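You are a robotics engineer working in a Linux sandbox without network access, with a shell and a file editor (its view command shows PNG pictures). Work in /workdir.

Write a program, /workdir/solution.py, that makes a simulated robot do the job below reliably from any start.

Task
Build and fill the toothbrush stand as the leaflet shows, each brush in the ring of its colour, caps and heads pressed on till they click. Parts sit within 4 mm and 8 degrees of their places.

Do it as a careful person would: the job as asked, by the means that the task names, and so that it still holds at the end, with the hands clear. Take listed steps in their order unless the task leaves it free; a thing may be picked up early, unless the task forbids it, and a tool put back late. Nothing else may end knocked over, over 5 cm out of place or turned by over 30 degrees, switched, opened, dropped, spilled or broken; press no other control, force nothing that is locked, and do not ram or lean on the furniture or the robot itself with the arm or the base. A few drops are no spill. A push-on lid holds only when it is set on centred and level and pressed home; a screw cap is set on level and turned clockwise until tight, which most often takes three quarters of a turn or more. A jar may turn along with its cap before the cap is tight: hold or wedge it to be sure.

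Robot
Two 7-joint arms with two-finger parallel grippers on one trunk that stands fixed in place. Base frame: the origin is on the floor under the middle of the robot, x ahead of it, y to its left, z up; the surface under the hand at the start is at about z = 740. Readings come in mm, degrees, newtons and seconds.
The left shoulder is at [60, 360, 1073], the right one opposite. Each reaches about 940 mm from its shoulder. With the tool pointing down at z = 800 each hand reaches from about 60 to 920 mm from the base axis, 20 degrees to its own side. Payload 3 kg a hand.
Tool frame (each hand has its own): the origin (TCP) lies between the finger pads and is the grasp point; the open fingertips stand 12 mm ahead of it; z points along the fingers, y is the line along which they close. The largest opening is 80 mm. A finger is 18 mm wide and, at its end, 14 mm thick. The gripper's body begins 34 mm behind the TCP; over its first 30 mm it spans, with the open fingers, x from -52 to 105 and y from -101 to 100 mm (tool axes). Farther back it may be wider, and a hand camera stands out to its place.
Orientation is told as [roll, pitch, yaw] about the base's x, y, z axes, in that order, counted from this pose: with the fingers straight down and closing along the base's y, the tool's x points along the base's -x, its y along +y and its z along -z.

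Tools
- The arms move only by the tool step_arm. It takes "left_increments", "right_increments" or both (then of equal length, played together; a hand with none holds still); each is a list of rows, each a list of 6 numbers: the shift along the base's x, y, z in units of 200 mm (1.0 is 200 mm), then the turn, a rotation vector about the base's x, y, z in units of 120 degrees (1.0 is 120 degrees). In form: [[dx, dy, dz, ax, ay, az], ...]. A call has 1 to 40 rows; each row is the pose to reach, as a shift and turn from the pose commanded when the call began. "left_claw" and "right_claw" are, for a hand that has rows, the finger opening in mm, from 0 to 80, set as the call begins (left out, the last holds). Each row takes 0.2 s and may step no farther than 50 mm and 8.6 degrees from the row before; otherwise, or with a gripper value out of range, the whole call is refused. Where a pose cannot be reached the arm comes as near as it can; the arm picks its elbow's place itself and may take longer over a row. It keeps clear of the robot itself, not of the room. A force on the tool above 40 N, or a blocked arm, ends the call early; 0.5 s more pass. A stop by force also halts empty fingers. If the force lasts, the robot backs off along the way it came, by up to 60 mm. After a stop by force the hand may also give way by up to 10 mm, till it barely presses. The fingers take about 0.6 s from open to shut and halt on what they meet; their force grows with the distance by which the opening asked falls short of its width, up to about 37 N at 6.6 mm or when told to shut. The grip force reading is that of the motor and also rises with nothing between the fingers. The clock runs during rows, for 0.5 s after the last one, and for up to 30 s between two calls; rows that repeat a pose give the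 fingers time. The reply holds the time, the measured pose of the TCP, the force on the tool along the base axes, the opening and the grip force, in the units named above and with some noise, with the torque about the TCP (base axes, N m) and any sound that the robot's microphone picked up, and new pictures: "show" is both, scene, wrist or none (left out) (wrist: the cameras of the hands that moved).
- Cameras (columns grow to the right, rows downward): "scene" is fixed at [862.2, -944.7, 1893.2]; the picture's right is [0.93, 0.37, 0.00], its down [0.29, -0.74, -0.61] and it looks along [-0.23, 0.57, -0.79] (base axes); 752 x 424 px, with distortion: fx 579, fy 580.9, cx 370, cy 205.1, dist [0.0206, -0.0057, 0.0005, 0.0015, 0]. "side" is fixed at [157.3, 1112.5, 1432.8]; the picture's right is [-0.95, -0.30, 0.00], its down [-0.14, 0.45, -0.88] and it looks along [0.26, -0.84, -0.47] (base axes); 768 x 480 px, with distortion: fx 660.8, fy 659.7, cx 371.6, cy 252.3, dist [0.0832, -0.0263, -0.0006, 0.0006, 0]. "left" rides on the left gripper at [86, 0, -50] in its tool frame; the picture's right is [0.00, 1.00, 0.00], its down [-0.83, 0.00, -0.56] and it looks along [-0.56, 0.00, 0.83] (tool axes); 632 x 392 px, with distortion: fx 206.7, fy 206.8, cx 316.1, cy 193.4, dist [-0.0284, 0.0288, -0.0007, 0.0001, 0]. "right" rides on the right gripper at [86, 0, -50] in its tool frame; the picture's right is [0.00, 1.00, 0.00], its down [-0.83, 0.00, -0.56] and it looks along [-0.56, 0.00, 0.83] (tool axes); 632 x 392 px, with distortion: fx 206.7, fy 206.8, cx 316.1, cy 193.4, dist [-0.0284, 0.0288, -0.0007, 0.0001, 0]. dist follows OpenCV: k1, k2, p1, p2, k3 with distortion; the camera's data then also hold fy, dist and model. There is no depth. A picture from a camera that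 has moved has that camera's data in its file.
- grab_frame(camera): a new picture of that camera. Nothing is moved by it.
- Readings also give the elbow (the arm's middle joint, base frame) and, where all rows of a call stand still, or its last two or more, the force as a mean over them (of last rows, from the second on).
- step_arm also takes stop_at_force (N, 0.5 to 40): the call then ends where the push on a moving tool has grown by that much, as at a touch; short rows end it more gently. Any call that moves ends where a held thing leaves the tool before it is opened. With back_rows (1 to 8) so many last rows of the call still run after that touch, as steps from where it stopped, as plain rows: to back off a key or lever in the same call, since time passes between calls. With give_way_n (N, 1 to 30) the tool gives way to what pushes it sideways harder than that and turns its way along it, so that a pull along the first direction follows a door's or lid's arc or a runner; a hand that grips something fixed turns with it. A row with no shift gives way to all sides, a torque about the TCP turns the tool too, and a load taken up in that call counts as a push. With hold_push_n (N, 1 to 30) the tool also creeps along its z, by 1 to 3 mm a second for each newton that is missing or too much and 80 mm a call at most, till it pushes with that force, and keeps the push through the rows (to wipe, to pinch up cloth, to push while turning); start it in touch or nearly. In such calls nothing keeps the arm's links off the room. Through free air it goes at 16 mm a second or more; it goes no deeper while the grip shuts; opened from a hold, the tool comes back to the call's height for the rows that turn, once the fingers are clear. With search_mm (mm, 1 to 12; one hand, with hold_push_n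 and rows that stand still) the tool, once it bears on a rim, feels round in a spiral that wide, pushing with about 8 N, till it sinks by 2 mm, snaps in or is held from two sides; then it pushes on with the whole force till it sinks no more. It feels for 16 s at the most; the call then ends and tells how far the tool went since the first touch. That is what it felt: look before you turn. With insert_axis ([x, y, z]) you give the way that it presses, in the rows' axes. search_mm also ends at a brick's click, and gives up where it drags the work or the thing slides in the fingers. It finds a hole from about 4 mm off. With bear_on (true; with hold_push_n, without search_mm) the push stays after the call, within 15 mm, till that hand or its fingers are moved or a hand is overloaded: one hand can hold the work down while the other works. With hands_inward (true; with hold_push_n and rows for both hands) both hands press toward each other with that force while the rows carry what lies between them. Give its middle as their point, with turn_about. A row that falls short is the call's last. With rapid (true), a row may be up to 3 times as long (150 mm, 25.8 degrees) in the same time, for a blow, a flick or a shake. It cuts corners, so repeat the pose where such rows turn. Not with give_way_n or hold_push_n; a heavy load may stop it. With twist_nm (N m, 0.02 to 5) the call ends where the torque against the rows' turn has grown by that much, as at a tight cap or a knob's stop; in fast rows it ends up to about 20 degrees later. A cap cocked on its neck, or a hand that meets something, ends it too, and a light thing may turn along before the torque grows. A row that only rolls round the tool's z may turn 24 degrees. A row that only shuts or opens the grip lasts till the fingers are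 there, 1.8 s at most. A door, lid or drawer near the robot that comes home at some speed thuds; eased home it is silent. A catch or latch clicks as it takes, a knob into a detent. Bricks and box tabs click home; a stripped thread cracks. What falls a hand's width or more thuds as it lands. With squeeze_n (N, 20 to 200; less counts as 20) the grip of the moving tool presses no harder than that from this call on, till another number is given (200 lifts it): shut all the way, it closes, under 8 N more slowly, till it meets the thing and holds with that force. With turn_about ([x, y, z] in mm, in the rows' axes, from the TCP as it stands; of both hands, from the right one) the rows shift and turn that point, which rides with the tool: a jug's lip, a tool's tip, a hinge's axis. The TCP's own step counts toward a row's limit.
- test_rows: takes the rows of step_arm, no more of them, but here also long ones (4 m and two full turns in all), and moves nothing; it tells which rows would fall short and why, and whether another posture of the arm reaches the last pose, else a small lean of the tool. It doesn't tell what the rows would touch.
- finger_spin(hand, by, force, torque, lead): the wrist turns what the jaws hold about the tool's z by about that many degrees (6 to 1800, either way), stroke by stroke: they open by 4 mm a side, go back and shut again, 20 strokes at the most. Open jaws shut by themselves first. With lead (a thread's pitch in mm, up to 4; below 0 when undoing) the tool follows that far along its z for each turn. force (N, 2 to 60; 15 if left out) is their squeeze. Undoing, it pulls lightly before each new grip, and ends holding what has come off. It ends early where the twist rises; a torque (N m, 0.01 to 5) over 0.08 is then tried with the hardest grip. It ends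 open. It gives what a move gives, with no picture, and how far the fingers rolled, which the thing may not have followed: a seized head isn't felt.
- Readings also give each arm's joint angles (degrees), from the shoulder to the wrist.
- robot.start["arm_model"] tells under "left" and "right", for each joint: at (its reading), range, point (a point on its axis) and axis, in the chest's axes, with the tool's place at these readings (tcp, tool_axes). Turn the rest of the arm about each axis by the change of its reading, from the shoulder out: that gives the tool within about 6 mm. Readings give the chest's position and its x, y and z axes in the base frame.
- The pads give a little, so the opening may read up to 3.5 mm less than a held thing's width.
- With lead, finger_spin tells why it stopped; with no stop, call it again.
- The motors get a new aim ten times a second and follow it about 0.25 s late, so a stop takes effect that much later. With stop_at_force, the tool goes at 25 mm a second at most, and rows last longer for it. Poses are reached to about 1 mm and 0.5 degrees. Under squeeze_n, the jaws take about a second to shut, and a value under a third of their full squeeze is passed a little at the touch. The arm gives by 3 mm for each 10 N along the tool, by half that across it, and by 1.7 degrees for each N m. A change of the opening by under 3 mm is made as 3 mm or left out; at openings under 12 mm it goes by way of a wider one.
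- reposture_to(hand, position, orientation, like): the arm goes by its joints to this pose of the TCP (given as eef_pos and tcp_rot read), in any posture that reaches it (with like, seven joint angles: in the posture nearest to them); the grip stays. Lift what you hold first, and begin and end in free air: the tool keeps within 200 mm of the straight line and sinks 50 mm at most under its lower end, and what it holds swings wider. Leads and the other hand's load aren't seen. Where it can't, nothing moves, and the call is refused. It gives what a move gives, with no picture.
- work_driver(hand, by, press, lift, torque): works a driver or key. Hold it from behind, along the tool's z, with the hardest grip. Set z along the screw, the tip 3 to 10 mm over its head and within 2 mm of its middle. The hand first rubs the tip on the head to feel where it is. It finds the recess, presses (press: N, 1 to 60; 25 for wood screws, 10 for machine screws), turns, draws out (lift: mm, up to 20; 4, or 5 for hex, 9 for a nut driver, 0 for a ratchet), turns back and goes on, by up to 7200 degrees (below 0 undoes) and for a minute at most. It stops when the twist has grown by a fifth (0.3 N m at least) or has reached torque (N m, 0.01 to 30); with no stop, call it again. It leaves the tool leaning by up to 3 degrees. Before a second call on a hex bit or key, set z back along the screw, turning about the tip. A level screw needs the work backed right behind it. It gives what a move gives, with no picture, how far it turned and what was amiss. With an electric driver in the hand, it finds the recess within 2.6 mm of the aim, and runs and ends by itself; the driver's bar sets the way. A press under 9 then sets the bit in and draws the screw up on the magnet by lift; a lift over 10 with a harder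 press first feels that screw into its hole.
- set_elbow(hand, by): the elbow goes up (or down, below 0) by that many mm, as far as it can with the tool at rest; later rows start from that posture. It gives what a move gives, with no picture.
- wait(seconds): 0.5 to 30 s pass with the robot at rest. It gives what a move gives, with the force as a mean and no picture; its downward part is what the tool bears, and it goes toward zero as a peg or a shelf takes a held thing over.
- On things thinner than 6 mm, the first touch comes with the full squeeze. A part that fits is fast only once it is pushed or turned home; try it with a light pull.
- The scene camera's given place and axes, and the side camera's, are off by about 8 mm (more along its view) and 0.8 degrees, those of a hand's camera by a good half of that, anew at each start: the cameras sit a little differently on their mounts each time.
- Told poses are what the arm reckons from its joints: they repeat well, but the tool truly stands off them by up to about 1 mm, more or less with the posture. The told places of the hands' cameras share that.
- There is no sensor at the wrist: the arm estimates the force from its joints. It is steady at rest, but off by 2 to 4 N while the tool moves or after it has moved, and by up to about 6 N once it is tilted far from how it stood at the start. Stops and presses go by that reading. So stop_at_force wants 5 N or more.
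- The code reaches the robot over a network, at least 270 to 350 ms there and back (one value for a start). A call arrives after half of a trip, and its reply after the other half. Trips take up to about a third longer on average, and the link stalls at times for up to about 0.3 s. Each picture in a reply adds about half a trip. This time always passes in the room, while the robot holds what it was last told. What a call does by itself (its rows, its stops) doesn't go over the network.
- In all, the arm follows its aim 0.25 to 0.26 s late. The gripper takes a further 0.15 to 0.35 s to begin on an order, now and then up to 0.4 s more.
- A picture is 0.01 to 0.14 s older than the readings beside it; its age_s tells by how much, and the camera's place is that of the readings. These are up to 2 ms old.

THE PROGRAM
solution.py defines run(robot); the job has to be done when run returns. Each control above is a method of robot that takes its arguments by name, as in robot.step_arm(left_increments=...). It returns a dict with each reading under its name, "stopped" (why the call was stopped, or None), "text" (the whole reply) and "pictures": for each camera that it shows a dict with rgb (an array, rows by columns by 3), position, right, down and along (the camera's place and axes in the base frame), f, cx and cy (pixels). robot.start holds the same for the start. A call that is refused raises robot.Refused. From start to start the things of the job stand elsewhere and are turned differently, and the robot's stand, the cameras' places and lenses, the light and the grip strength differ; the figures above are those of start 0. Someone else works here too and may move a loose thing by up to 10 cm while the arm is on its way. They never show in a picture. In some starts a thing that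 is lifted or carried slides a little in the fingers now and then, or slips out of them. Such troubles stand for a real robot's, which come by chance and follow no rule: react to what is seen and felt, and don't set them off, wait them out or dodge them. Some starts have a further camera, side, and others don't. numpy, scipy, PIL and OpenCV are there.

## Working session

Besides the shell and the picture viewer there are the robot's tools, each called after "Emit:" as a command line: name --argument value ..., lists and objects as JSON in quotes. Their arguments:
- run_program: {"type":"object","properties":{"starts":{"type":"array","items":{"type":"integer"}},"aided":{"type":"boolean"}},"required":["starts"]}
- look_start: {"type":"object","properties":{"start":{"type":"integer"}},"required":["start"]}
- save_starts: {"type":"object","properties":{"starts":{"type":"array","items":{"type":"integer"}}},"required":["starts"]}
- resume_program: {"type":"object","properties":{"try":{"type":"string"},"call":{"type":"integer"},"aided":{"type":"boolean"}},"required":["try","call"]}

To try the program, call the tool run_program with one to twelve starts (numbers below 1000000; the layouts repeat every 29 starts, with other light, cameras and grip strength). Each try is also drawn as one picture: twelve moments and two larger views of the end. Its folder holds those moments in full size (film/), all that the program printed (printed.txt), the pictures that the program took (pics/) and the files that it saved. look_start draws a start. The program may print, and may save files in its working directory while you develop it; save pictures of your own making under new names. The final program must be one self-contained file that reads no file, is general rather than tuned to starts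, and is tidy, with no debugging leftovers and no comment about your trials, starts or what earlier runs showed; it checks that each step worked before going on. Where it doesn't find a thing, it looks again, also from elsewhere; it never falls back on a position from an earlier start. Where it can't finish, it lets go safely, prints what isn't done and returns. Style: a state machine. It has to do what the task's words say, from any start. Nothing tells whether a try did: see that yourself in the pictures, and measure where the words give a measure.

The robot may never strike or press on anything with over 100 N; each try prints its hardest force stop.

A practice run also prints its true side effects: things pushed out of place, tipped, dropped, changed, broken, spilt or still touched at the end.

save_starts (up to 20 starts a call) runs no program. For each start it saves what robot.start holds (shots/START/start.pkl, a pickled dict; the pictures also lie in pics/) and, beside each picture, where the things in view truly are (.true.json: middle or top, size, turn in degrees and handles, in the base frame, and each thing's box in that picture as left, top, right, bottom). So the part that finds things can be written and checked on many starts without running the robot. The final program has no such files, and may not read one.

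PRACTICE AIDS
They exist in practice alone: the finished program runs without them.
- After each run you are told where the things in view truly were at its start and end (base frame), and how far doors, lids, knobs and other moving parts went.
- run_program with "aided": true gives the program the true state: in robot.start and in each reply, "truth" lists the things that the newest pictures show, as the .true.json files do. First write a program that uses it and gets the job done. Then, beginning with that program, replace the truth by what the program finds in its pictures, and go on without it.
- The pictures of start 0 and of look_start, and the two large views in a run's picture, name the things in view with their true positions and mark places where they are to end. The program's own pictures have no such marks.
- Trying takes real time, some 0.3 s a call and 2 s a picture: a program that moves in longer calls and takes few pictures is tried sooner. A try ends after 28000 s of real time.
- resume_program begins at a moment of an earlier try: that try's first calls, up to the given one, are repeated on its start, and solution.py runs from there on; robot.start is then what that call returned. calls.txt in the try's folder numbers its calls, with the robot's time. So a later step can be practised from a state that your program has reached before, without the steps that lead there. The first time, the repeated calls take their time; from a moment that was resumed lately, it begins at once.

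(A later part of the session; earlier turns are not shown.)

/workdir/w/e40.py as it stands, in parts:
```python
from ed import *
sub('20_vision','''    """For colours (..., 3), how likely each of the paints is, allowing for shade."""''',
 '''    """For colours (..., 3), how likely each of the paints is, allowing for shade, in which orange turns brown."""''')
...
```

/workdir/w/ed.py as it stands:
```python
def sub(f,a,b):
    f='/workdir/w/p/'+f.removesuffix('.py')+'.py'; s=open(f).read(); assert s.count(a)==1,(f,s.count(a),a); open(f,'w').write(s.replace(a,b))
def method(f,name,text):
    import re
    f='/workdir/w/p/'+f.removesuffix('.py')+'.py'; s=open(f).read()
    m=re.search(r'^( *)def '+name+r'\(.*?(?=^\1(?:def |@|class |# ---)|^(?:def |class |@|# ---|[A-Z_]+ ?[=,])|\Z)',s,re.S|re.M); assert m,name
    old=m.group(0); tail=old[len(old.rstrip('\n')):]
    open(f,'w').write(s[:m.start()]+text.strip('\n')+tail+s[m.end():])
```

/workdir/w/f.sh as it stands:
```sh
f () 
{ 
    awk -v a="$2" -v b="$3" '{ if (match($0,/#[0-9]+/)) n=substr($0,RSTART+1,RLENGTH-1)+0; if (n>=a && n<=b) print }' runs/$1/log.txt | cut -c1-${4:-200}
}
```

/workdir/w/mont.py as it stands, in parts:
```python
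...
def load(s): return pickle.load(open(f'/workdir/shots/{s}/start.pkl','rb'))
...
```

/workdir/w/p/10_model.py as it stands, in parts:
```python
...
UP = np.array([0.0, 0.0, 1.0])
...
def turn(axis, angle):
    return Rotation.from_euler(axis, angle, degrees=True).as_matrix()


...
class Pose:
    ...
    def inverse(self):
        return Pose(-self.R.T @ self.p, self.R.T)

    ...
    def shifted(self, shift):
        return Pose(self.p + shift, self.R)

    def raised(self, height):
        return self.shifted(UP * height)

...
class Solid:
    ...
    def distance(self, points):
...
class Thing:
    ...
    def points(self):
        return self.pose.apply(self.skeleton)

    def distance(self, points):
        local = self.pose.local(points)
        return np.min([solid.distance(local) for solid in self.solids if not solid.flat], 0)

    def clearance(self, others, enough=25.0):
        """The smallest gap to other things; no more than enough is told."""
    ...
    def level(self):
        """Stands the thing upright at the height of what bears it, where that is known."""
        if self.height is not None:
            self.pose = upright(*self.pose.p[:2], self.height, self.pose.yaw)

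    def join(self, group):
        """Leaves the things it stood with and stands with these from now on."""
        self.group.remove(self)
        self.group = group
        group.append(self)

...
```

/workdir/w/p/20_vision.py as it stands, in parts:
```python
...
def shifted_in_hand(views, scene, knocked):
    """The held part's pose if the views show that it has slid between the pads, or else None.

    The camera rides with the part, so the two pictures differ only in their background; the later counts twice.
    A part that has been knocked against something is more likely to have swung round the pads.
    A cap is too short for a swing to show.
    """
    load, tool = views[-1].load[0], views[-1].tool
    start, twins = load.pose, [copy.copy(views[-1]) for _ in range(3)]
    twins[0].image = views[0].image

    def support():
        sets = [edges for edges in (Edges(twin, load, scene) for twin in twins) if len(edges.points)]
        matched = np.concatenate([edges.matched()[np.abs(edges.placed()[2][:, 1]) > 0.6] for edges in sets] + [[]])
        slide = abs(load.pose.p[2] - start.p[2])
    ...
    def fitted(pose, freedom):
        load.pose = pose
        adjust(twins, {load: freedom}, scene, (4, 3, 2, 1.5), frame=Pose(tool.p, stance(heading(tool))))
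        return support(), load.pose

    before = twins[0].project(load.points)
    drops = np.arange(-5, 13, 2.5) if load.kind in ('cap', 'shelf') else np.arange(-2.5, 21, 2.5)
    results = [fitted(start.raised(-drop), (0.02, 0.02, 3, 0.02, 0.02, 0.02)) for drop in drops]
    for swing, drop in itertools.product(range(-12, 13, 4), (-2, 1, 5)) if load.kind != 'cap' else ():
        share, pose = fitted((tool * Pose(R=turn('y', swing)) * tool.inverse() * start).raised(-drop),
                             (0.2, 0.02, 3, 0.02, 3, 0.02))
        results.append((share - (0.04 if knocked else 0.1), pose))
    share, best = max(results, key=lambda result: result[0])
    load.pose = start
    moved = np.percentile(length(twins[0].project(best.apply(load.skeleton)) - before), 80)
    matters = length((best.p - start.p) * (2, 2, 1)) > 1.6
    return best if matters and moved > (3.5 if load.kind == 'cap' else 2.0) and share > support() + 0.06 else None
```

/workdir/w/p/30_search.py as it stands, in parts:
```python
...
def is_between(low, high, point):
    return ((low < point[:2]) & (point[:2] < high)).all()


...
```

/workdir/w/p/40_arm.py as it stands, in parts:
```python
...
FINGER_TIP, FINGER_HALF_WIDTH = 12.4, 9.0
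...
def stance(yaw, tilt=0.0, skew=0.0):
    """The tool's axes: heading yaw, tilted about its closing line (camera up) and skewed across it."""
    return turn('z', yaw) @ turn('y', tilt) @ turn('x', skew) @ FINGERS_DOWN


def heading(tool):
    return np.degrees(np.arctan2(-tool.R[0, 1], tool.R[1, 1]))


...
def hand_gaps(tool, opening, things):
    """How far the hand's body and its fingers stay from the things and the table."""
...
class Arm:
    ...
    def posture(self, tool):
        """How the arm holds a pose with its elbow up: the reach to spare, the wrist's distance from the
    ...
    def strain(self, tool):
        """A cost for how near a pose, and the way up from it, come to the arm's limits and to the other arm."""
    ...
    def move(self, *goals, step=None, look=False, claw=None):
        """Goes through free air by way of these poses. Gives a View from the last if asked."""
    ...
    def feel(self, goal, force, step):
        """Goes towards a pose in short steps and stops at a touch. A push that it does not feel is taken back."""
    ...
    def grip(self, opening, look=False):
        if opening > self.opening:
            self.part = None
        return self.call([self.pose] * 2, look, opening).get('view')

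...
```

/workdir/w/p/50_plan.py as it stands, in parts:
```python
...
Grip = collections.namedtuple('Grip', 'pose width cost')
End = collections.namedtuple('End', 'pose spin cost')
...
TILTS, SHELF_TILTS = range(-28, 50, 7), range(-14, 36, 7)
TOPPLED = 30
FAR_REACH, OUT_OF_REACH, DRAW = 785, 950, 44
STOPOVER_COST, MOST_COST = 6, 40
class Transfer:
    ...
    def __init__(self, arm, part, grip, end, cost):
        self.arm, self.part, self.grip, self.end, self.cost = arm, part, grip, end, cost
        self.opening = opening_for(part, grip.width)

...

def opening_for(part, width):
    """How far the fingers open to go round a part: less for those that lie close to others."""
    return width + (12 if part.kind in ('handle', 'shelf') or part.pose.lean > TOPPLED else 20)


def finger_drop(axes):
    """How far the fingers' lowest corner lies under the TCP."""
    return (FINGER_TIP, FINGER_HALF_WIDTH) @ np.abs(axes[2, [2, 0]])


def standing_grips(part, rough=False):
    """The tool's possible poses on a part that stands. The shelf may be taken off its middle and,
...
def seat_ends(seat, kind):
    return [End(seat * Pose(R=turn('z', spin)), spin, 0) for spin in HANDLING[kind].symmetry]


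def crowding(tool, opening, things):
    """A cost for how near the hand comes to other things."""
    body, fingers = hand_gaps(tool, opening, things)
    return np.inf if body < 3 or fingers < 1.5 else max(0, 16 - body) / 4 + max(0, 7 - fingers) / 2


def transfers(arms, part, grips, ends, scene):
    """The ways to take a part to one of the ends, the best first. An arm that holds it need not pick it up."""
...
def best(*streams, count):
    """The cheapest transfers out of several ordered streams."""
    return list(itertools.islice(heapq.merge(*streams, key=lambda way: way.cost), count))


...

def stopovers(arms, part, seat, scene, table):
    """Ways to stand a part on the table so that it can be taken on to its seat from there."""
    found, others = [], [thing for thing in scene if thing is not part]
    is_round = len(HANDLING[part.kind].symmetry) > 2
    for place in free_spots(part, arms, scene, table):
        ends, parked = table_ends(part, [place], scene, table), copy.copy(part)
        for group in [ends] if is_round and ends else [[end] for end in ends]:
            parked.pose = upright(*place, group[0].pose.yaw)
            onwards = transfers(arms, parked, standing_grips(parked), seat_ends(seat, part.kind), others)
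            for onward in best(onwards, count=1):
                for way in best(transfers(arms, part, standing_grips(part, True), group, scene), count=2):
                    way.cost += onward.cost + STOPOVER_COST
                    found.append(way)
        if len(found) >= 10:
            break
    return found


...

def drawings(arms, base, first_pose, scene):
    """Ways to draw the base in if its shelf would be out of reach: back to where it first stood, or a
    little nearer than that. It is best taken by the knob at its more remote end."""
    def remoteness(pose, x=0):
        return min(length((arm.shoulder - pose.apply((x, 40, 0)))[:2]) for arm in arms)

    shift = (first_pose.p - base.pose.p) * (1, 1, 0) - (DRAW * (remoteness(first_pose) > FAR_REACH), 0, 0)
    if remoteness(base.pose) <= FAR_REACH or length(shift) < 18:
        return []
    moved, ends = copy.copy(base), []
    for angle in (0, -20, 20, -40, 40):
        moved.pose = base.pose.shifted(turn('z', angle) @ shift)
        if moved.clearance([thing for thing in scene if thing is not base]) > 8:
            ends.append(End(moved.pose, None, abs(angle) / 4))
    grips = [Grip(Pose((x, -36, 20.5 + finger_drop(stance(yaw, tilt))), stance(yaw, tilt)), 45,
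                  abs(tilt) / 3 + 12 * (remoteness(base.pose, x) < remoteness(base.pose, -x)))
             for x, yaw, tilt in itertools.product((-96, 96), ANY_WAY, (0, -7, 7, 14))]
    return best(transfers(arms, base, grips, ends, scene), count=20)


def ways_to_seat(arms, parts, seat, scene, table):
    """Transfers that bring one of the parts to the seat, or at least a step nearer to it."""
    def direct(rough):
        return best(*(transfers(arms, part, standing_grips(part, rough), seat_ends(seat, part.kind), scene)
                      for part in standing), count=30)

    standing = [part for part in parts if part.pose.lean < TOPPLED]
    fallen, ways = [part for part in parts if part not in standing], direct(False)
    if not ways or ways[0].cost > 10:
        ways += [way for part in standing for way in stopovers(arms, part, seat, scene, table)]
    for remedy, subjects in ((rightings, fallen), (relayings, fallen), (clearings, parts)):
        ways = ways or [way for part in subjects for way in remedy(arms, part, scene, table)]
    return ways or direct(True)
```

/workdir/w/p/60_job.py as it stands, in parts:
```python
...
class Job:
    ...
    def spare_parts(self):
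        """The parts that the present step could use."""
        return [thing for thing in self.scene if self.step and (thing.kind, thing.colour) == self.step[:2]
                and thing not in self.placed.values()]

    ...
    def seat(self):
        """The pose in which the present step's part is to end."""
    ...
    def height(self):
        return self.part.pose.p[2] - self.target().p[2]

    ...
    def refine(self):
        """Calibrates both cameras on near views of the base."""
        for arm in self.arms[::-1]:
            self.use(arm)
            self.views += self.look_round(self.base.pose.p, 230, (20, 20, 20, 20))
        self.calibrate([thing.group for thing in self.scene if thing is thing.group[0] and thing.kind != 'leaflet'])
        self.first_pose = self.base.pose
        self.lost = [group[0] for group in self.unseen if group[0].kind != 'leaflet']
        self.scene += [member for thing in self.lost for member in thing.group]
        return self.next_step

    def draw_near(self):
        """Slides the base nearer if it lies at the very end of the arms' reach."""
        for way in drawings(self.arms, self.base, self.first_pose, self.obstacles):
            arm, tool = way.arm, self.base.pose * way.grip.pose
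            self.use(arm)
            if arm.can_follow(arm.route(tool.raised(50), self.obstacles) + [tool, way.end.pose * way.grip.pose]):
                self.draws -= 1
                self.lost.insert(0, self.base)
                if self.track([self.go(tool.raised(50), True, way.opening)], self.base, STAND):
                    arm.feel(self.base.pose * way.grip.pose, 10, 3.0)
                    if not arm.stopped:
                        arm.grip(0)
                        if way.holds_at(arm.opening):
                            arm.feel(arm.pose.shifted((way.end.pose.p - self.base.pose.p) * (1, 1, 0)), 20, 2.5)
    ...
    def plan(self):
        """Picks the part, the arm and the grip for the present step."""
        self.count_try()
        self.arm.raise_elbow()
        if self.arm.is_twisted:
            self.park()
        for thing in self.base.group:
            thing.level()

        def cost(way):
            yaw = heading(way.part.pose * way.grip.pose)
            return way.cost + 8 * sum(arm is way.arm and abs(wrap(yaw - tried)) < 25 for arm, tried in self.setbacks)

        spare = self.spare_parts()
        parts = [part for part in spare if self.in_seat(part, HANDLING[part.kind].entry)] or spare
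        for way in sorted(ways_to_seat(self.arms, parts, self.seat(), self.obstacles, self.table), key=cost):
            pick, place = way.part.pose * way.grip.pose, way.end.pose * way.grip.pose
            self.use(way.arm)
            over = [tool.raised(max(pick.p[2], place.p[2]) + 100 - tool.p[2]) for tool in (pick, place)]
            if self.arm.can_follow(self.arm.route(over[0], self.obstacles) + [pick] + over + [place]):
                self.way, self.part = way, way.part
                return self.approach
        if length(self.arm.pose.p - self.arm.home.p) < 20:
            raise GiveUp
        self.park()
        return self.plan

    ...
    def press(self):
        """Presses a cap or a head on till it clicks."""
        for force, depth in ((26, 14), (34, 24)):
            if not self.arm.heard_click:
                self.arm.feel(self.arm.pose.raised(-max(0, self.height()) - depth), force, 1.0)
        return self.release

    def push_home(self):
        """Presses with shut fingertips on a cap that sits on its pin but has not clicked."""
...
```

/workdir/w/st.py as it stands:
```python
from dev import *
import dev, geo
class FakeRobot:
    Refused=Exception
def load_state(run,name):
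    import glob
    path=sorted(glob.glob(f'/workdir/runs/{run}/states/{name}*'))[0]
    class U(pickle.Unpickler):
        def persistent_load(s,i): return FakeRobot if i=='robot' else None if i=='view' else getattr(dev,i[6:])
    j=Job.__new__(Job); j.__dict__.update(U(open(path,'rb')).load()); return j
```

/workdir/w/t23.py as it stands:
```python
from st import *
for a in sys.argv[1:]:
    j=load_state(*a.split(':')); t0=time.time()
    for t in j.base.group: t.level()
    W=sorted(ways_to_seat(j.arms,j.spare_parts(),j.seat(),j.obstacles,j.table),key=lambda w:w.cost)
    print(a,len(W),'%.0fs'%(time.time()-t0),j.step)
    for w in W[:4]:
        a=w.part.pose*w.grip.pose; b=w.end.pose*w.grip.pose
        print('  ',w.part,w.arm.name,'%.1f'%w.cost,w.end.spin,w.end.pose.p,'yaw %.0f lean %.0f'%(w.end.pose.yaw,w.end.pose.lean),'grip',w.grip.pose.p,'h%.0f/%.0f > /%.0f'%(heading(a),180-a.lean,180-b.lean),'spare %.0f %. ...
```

View /workdir/w/a.png

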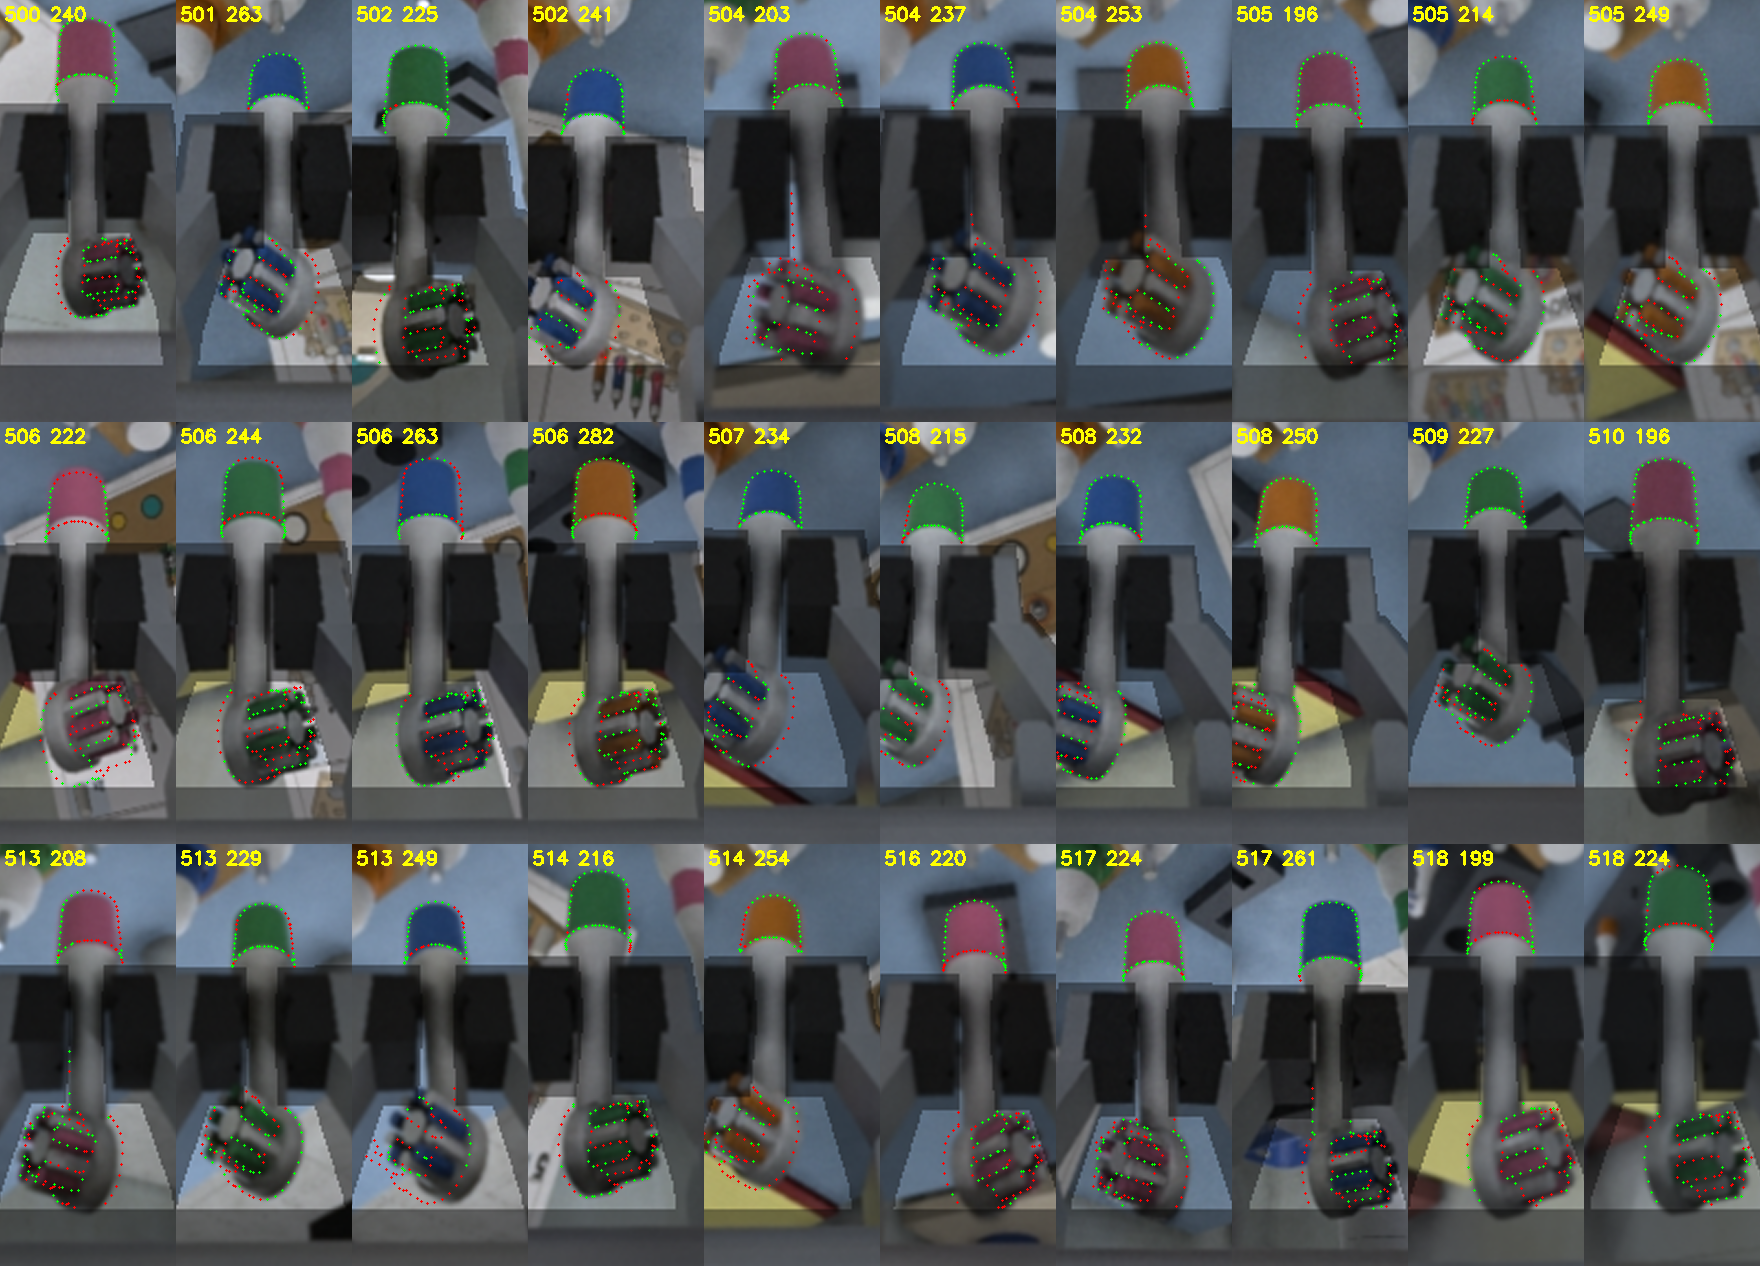

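```bash
cd /workdir; . w/f.sh; f 039_start515 100 185 400 | grep -v "  search" | grep -v next_step | grep -v "  fit" | awk '/cannot follow/{n++; if(n%4!=1) next} {print}' | cut -c1-380; ls runs/039_start515/states; cd w; python3 t23.py 039_start515:0144_plan 039_start515:00$(ls ../runs/039_start515/states | grep plan | sed -n 4p | cut -c3-4)
```

```text
   #100 t272 r n2 [458.2 110.9 828.9] h-0/0 e[-0.6  0.3 -1. ] 0.5 F[-1.1, -1.1, 0.7] w40.0 q3:33    
== verify #100 ('cap', 'white', -122) 
   #101 t273 r n3 [458.3 111.1 850.7] h-0/0 e[0.1 0.2 0.3] 0.1 F[-0.3, -1.1, 0.2] w40.0 q3:34    LOOK
   #102 t275 r n4 [458.2 110.7 894.2] h-0/0 e[ 0.  -0.2 -0.2] 0.1 F[0.3, 0.1, 1.2] w40.0 q3:37    LOOK
== plan #102 ('cap', 'white', 122) 
   cannot follow right [ 460.2 -135.3  831.4] 60 right hand would fall short: row 2, 3, 4, 5 (row 2: the arm would meet the other arm; short by 45.0 mm and 11.0 degrees; another posture of the arm reaches the last pose)
   cannot follow right [ 460.2 -135.3  831.4] 100 right hand would fall short: row 2, 3, 4, 5 (row 2: the arm would meet the other arm; short by 45.0 mm and 11.0 degrees; another posture of the arm reaches the last pose)
   cannot follow right [ 460.2 -135.3  831.4] 110 right hand would fall short: row 2, 3, 4, 5 (row 2: the arm would meet the other arm; short by 45.0 mm and 11.0 degrees; another posture of the arm reaches the last pose)
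   cannot follow right [ 460.2 -135.3  831.4] 130 right hand would fall short: row 2, 3, 4, 5 (row 2: the arm would meet the other arm; short by 45.0 mm and 11.0 degrees; another posture of the arm reaches the last pose)
   cannot follow right [ 460.2 -135.3  831.4] 150 right hand would fall short: row 2, 3, 4, 5 (row 2: the arm would meet the other arm; short by 45.0 mm and 11.0 degrees; another posture of the arm reaches the last pose)
   cannot follow right [ 460.2 -135.3  831.4] 160 right hand would fall short: row 2, 3, 4, 5 (row 2: the arm would meet the other arm; short by 45.0 mm and 11.0 degrees; another posture of the arm reaches the last pose)
   cannot follow right [ 460.2 -135.3  831.4] 170 right hand would fall short: row 2, 3, 4, 5 (row 2: the arm would meet the other arm; short by 45.0 mm and 11.0 degrees; another posture of the arm reaches the last pose)
   cannot follow right [ 460.2 -135.3  831.4] 50 right hand would fall short: row 3, 4, 5, 6 (row 3: the arm would meet the other arm; short by 37.0 mm and 16.0 degrees; another posture of the arm reaches the last pose)
   cannot follow right [585.   75.  762.4] -160 right hand would fall short: row 2, 3, 4, 5, 6 (row 2: the arm would meet the other arm; short by 45.0 mm and 11.0 degrees; another posture of the arm reaches the last pose)
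   cannot follow right [285.   45.  763.4] 80 right hand would fall short: row 2, 3, 4, 5, 6 (row 2: the arm would meet the other arm; short by 56.0 mm and 13.0 degrees; another posture of the arm reaches the last pose)
   #144 t314 r n21 [ 539.9 -740.4 1059.4] h-30/0 e[-0.1 -0.4 -0.6] 0.2 F[-1.1, 0.1, 0.2] w40.0 q3:-12    
== plan #144 ('cap', 'white', 122) 
   cannot follow right [ 460.2 -135.3  831.4] 60 right hand would fall short: row 3, 4, 5, 6 (row 3: the arm would meet the other arm; short by 60.0 mm and 6.0 degrees; another posture of the arm reaches the last pose)
   cannot follow right [ 460.2 -135.3  831.4] 100 right hand would fall short: row 3, 4, 5, 6 (row 3: the arm would meet the other arm; short by 60.0 mm and 6.0 degrees; another posture of the arm reaches the last pose)
   cannot follow right [ 460.2 -135.3  831.4] 110 right hand would fall short: row 3, 4, 5, 6 (row 3: the arm would meet the other arm; short by 60.0 mm and 6.0 degrees; another posture of the arm reaches the last pose)
   cannot follow right [ 460.2 -135.3  831.4] 130 right hand would fall short: row 3, 4, 5, 6 (row 3: the arm would meet the other arm; short by 60.0 mm and 6.0 degrees; another posture of the arm reaches the last pose)
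   cannot follow right [ 460.2 -135.3  831.4] 150 right hand would fall short: row 3, 4, 5, 6 (row 3: the arm would meet the other arm; short by 60.0 mm and 6.0 degrees; another posture of the arm reaches the last pose)
   cannot follow right [ 460.2 -135.3  831.4] 160 right hand would fall short: row 3, 4, 5, 6 (row 3: the arm would meet the other arm; short by 60.0 mm and 6.0 degrees; another posture of the arm reaches the last pose)
   cannot follow right [ 460.2 -135.3  831.4] 170 right hand would fall short: row 3, 4, 5, 6 (row 3: the arm would meet the other arm; short by 60.0 mm and 6.0 degrees; another posture of the arm reaches the last pose)
   cannot follow right [ 460.2 -135.3  831.4] 50 right hand would fall short: row 3, 4, 5, 6 (row 3: the arm would meet the other arm; short by 48.0 mm and 7.0 degrees; another posture of the arm reaches the last pose)
   cannot follow right [585.   75.  762.4] -160 right hand would fall short: row 3, 4, 5, 6, 7 (row 3: the arm would meet the other arm; short by 61.0 mm and 6.0 degrees; another posture of the arm reaches the last pose)
   cannot follow right [285.   45.  763.4] 80 right hand would fall short: row 3, 4, 5, 6, 7 (row 3: the arm would meet the other arm; short by 85.0 mm and 8.0 degrees; another posture of the arm reaches the last pose)
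== give_up #184 ('cap', 'white', 122) 
== finish #184 ('cap', 'white', 122) 
   #185 t348 r n1 [ 539.9 -740.2 1059.5] h-30/0 e[-0.1 -0.2 -0.5] 0.2 F[-0.9, 0.0, 0.0] w40.0 q3:-12    
0034_plan.pkl
0042_carry.pkl
0051_plan.pkl
0058_carry.pkl
0069_plan.pkl
0076_carry.pkl
0084_plan.pkl
0092_carry.pkl
0102_plan.pkl
0144_plan.pkl
039_start515:0144_plan 40 33s Step(kind='cap', colour='white', place=(122, 40, 76))
   cap right 10.6 70 [ 460.21 -135.28  816.  ] yaw -20 lean 0 grip [ 0.   0.  15.4] h80/0 > /0 spare 34 347 [8.5 3. ]
   cap right 10.6 60 [ 460.21 -135.28  816.  ] yaw -30 lean 0 grip [ 0.   0.  15.4] h80/0 > /0 spare 34 347 [8.5 3. ]
   cap right 10.6 50 [ 460.21 -135.28  816.  ] yaw -40 lean 0 grip [ 0.   0.  15.4] h80/0 > /0 spare 34 347 [8.5 3. ]
   cap right 10.6 40 [ 460.21 -135.28  816.  ] yaw -50 lean 0 grip [ 0.   0.  15.4] h80/0 > /0 spare 34 347 [8.5 3. ]
039_start515:0084 30 5s Step(kind='cap', colour='white', place=(-122, 40, 76))
   cap right 4.6 90 [459.51 110.16 816.  ] yaw 0 lean 0 grip [ 0.   0.  15.4] h-1/0 > /0 spare 88 189 [21.1  3. ]
   cap right 4.6 90 [459.51 110.16 816.  ] yaw 0 lean 0 grip [ 0.   0.  15.4] h9/0 > /0 spare 88 189 [16.9  3. ]
   cap right 4.6 80 [459.51 110.16 816.  ] yaw -10 lean 0 grip [ 0.   0.  15.4] h9/0 > /0 spare 88 189 [16.9  3. ]
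   cap right 4.6 80 [459.51 110.16 816.  ] yaw -10 lean 0 grip [ 0.   0.  15.4] h-1/0 > /0 spare 88 189 [21.1  3. ]
```

```bash
cd /workdir; grep -H "== approach.*'cap'" runs/*_start{22,51,80,109,138,167,196,399,428}/log.txt 2>/dev/null | cut -c1-160; cd w; cat > t49.py <<'EOF'
from st import *
j=load_state('039_start515','0144_plan'); part=j.spare_parts()[0]; others=[t for t in j.obstacles if t is not part]
print(part.pose.p)
arm=j.arms[0]
for tilt in TILTS:
    print('%3d'%tilt,' '.join('%4s'%(('%.0f'%(arm.strain(t)) if arm.strain(t)<99 else 'x')+('' if crowding(t,40,others)<99 else 'c')) for yaw in range(-180,180,10) for t in [Pose(part.pose.p+UP*(3+finger_drop(stance(yaw,tilt))),stance(yaw,tilt))]))
for a in j.arms:
    W=best(transfers([a],part,standing_grips(part),seat_ends(j.seat(),'cap'),j.obstacles),count=3)+sorted(stopovers([a],part,j.seat(),j.obstacles,j.table),key=lambda w:w.cost)[:3]
    for w in W:
        p=w.part.pose*w.grip.pose; print(a.name,'%.1f'%w.cost,w.end.spin,'h%.0f/%.0f'%(heading(p),180-p.lean),np.round(a.posture(p)))
EOF
python3 t49.py
```

```text
[257.61 378.69 740.  ]
-28   xc   xc   xc   xc   xc    x    x    x    x    x    x    x    x    x    x    x    x    x   xc   xc   xc   xc   xc   xc   xc   xc   xc   xc   xc   xc   xc   xc   xc   xc   xc   xc
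-21   xc   xc   xc   xc   xc    x    x    x    x    x    x    x    x    x    x    x    x   xc   xc   xc   xc   xc   xc   xc   xc   xc   xc   xc   xc   xc   xc   xc   xc   xc   xc   xc
-14   xc   xc   xc   xc   xc   xc    x    x    x    x    x    x    x    x    x    x    x   xc   xc   xc   xc   xc   xc   xc   xc   xc   xc   xc   xc   xc   xc   xc   xc   xc   xc   xc
 -7   xc   xc   xc   xc   xc   xc   xc    x   xc   xc   xc   xc   xc   xc    x    x   xc   xc   xc   xc   xc   xc   xc   xc   xc   xc   xc   xc   xc   xc   xc   xc   xc   xc   xc   xc
  0   xc   xc   xc   xc   xc   xc   xc   xc   xc   xc   xc   xc   xc   xc   xc   xc   xc   xc   xc   xc   xc   xc   xc   xc   xc   xc    x    x   xc   xc   xc    x    x   xc   xc   xc
  7   xc   xc   xc   xc   xc   xc   xc   xc   xc   xc   xc   xc   xc   xc   xc   xc   xc   xc   xc   xc   xc   xc   xc   xc   xc    x    x    x    x    x    x    x    x    x   xc   xc
 14   xc   xc   xc   xc   xc   xc   xc   xc   xc   xc   xc   xc   xc   xc   xc   xc   xc   xc   xc   xc   xc   xc   xc   xc    x    x    x    x    x    x    x    x    x    x    x   xc
 21   xc   xc   xc   xc   xc   xc   xc   xc   xc   xc   xc   xc   xc   xc   xc   xc   xc   xc   xc   xc   xc   xc   xc    x    x    x    x    x    x    x    x    x    x    x    x   xc
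 28   xc   xc   xc   xc   xc   xc   xc   xc   xc   xc   xc   xc   xc   xc   xc   xc   xc   xc   xc   xc   xc   xc   xc    x    x    x    x    x    x    x    x    x    x    x    x    x
 35   xc   xc   xc   xc   xc   xc   xc   xc   xc   xc   xc   xc   xc   xc   xc   2c   1c   1c   1c   1c   1c   1c   2c    x    x    x    x    x    x    x    x    x    x    x    x    x
 42    x   xc   xc   xc   xc   xc   xc   xc   xc   xc   xc   xc   xc   2c   2c   1c   1c   1c   1c   1c   1c   1c    1    2    2    x    x    x    x    x    x    x    x    x    x    x
 49    x   xc   xc   xc   xc   xc   xc   xc   xc   xc   xc   xc   3c   2c   1c   1c   1c   1c   1c   1c   1c   1c    1    1    2    3    x    x    x    x    x    x    x    x    x    x
left 12.7 -60 h50/42 [444. 255.  32.  43.   1.  50.]
left 12.7 120 h50/42 [444. 255.  32.  43.   1.  50.]
left 12.7 -70 h50/42 [444. 255.  32.  43.   1.  50.]
left 20.4 None h50/42 [444. 255.  32.  43.   1.  50.]
left 20.4 None h50/42 [444. 255.  32.  43.   1.  50.]
left 20.5 None h50/42 [444. 255.  32.  43.   1.  50.]
right 10.6 70 h80/0 [ 34. 677.   0.  53.   5.  80.]
right 10.6 60 h80/0 [ 34. 677.   0.  53.   5.  80.]
right 10.6 50 h80/0 [ 34. 677.   0.  53.   5.  80.]
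right 19.3 None h80/0 [ 34. 677.   0.  53.   5.  80.]
right 19.4 None h80/0 [ 34. 677.   0.  53.   5.  80.]
right 19.5 None h80/0 [ 34. 677.   0.  53.   5.  80.]
```

```bash
cd /workdir/w; cat > e1.py <<'EOF'
from ed import *
sub('20_vision',"    A cap is too short for a swing to show.\n","    Of a cap or a head, too little stands out from the pads for a swing to show.\n")
sub('20_vision',"""    for swing, drop in itertools.product(range(-12, 13, 4), (-2, 1, 5)) if load.kind != 'cap' else ():""",
"""    for swing, drop in itertools.product(range(-12, 13, 4), (-2, 1, 5)) if load.kind not in ('cap', 'head') else ():""")
sub('50_plan',"FAR_REACH, OUT_OF_REACH, DRAW = 785, 950, 44","FAR_REACH, OUT_OF_REACH, DRAW, PUSH = 785, 950, 44, 50")
method('50_plan','opening_for','''
def opening_for(part, width):
    """How far the fingers open to go round a part: less for those that lie close to others, not at all to push."""
    return width and width + (12 if part.kind in ('handle', 'shelf') or part.pose.lean > TOPPLED else 20)
''')
sub('50_plan','''def drawings(arms''','''def push_grips(part, way):
    """The tool's possible poses, with the fingers shut, just behind the middle of a part that is to go that way."""
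    low, high, grips = part.points.min(0), part.points.max(0), []
    for yaw, tilt, share in itertools.product(range(0, 360, 30), (0, 20, -20, 40), (0, 0.4, 0.8)):
        axes = stance(yaw, tilt)
        place = (low + high) / 2 - FINGER_TIP * axes[:, 2]
        place[2] = low[2] + 3 + share * min(30, high[2] - low[2] - 6) + finger_drop(axes)
        tools = (Pose(place - back * way, axes) for back in range(16, 180, 4))
        for tool in itertools.islice((tool for tool in tools if min(hand_gaps(tool, 0, [part])) > 2.5), 1):
            grips.append(Grip(part.pose.inverse() * tool, 0, 2 * share + abs(tilt) / 20))
    return grips


def pushes(arms, part, scene, table):
    """Ways to push a part that cannot be taken to where there is more room beside and above it."""
    def room(shift):
        moved.pose = part.pose.shifted(shift)
        return np.array([moved.clearance(others), min(thing.distance([moved.centre + 50 * UP])[0] for thing in others)])

    others, moved, ways = [thing for thing in scene if thing is not part], copy.copy(part), []
    present = room(0)
    for way in (turn('z', angle)[:, 0] for angle in range(0, 360, 20) if present[0] > -3):
        rooms = np.array([room(way * distance) for distance in np.linspace(5, PUSH, 6)])
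        gain = (rooms[-1] - present).sum()
        if gain > 10 and rooms[:, 0].min() > min(0, present[0]) - 1.5 \\
                and is_between(table.low + 50, table.high - 50, moved.centre):
            end = End(moved.pose, None, max(0, 75 - gain) / 5)
            ways += best(transfers(arms, part, push_grips(part, way), [end], scene), count=5)
    return ways


def drawings(arms''')
method('50_plan','ways_to_seat','''
def ways_to_seat(arms, parts, seat, scene, table):
    """Lots of transfers, the plainest first, that bring one of the parts to the seat or a step nearer to it."""
    def direct(hands, rough=False):
        return best(*(transfers(hands, part, standing_grips(part, rough), seat_ends(seat, part.kind), scene)
                      for part in standing), count=30)

    def remedied(remedy, subjects):
        return [way for part in subjects for way in remedy(arms, part, scene, table)]

    standing = [part for part in parts if part.pose.lean < TOPPLED]
    fallen, ways = [part for part in parts if part not in standing], direct(arms)
    if ways and ways[0].cost <= 10:
        yield ways
    yield [way for arm in arms for way in direct([arm])] + remedied(functools.partial(stopovers, seat), standing)
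    yield remedied(rightings, fallen)
    yield remedied(relayings, fallen)
    yield remedied(clearings, parts)
    yield direct(arms, rough=True)
    yield remedied(pushes, parts)
''')
sub('50_plan',"def stopovers(arms, part, seat, scene, table):","def stopovers(seat, arms, part, scene, table):")
sub('60_job','''        for way in sorted(ways_to_seat(self.arms, parts, self.seat(), self.obstacles, self.table), key=cost):
''','''        lots = ways_to_seat(self.arms, parts, self.seat(), self.obstacles, self.table)
        for way in (way for lot in lots for way in sorted(lot, key=cost)):
''')
sub('60_job','''                return self.next_step
        return self.grasp

''','''                return self.next_step
        return self.grasp if self.way.opening else self.push

    def push(self):
        """Lowers the shut fingers beside the part and pushes it along."""
        arm, way = self.arm, self.way
        self.setbacks.append((arm, heading(arm.pose)))
        self.lost.append(self.part)
        arm.feel(self.part.pose * way.grip.pose, 10, 3.0)
        if not arm.stopped:
            arm.feel(way.end.pose * way.grip.pose, 12, 2.0)
        arm.move(arm.pose.raised(60), step=15)
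        return self.next_step

''')
sub('60_job','''                self.arm.feel(self.arm.pose.raised(-max(0, self.height()) - depth), force, 1.0)
        return self.release
''','''                self.arm.feel(self.arm.pose.raised(-max(0, self.height()) - depth), force, 1.0)
        astray = self.part.kind == 'head' and not self.arm.heard_click and abs(self.height()) > 3
        return self.missed if astray else self.release
''')
EOF
python3 e1.py; awk 'length>120' p/*
cat > t23.py <<'EOF'
from st import *
for a in sys.argv[1:]:
    j=load_state(*a.split(':')); t0=time.time()
    for t in j.base.group: t.level()
    for i,W in enumerate(ways_to_seat(j.arms,j.spare_parts(),j.seat(),j.obstacles,j.table)):
        if W: break
    W=sorted(W,key=lambda w:w.cost)
    print(a,'lot',i,len(W),'%.0fs'%(time.time()-t0),j.step)
    for w in W[:4]:
        a=w.part.pose*w.grip.pose; b=w.end.pose*w.grip.pose
        print('  ',w.part,w.arm.name,'%.1f'%w.cost,w.end.spin,w.end.pose.p,'yaw %.0f lean %.0f'%(w.end.pose.yaw,w.end.pose.lean),'grip',w.grip.pose.p,w.opening,'h%.0f/%.0f > /%.0f'%(heading(a),180-a.lean,180-b.lean),'spare %.0f %.0f'%(w.arm.posture(a).spare,w.arm.posture(b).spare),np.round(hand_gaps(a,w.opening,[t for t in j.obstacles if t is not w.part]),1))
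EOF
python3 t23.py 039_start511:0144_plan 039_start513:0291_plan 035_start443:0091_plan 039_start515:0102_plan
```

```text
039_start511:0144_plan lot 5 0 6s Step(kind='shelf', colour='white', place=(0, 40, 66))
039_start513:0291_plan lot 5 0 15s Step(kind='head', colour='blue', place=(26.0, 40, 120))
035_start443:0091_plan lot 3 20 12s Step(kind='shelf', colour='white', place=(0, 40, 66))
   cup left 0.4 None [480.   5. 747.] yaw 0 lean 0 grip [ 0.   0.  62.4] 67 h26/0 > /0 spare 242 254 [25. 25.]
   cup left 0.4 None [480.   5. 747.] yaw 0 lean 0 grip [ 0.   0.  62.4] 67 h36/0 > /0 spare 242 254 [25. 25.]
   cup left 0.4 None [480.   5. 747.] yaw 0 lean 0 grip [ 0.   0.  62.4] 67 h-44/0 > /0 spare 242 254 [25. 25.]
   cup left 0.4 None [480.   5. 747.] yaw 0 lean 0 grip [ 0.   0.  62.4] 67 h46/0 > /0 spare 242 254 [25. 25.]
039_start515:0102_plan lot 0 70 23s Step(kind='cap', colour='white', place=(122, 40, 76))
   cap right 10.6 70 [ 460.21 -135.28  816.  ] yaw -20 lean 0 grip [ 0.   0.  15.4] 40 h80/0 > /0 spare 34 347 [8.5 3. ]
   cap right 10.6 60 [ 460.21 -135.28  816.  ] yaw -30 lean 0 grip [ 0.   0.  15.4] 40 h80/0 > /0 spare 34 347 [8.5 3. ]
   cap right 10.6 50 [ 460.21 -135.28  816.  ] yaw -40 lean 0 grip [ 0.   0.  15.4] 40 h80/0 > /0 spare 34 347 [8.5 3. ]
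   cap right 10.6 40 [ 460.21 -135.28  816.  ] yaw -50 lean 0 grip [ 0.   0.  15.4] 40 h80/0 > /0 spare 34 347 [8.5 3. ]
```

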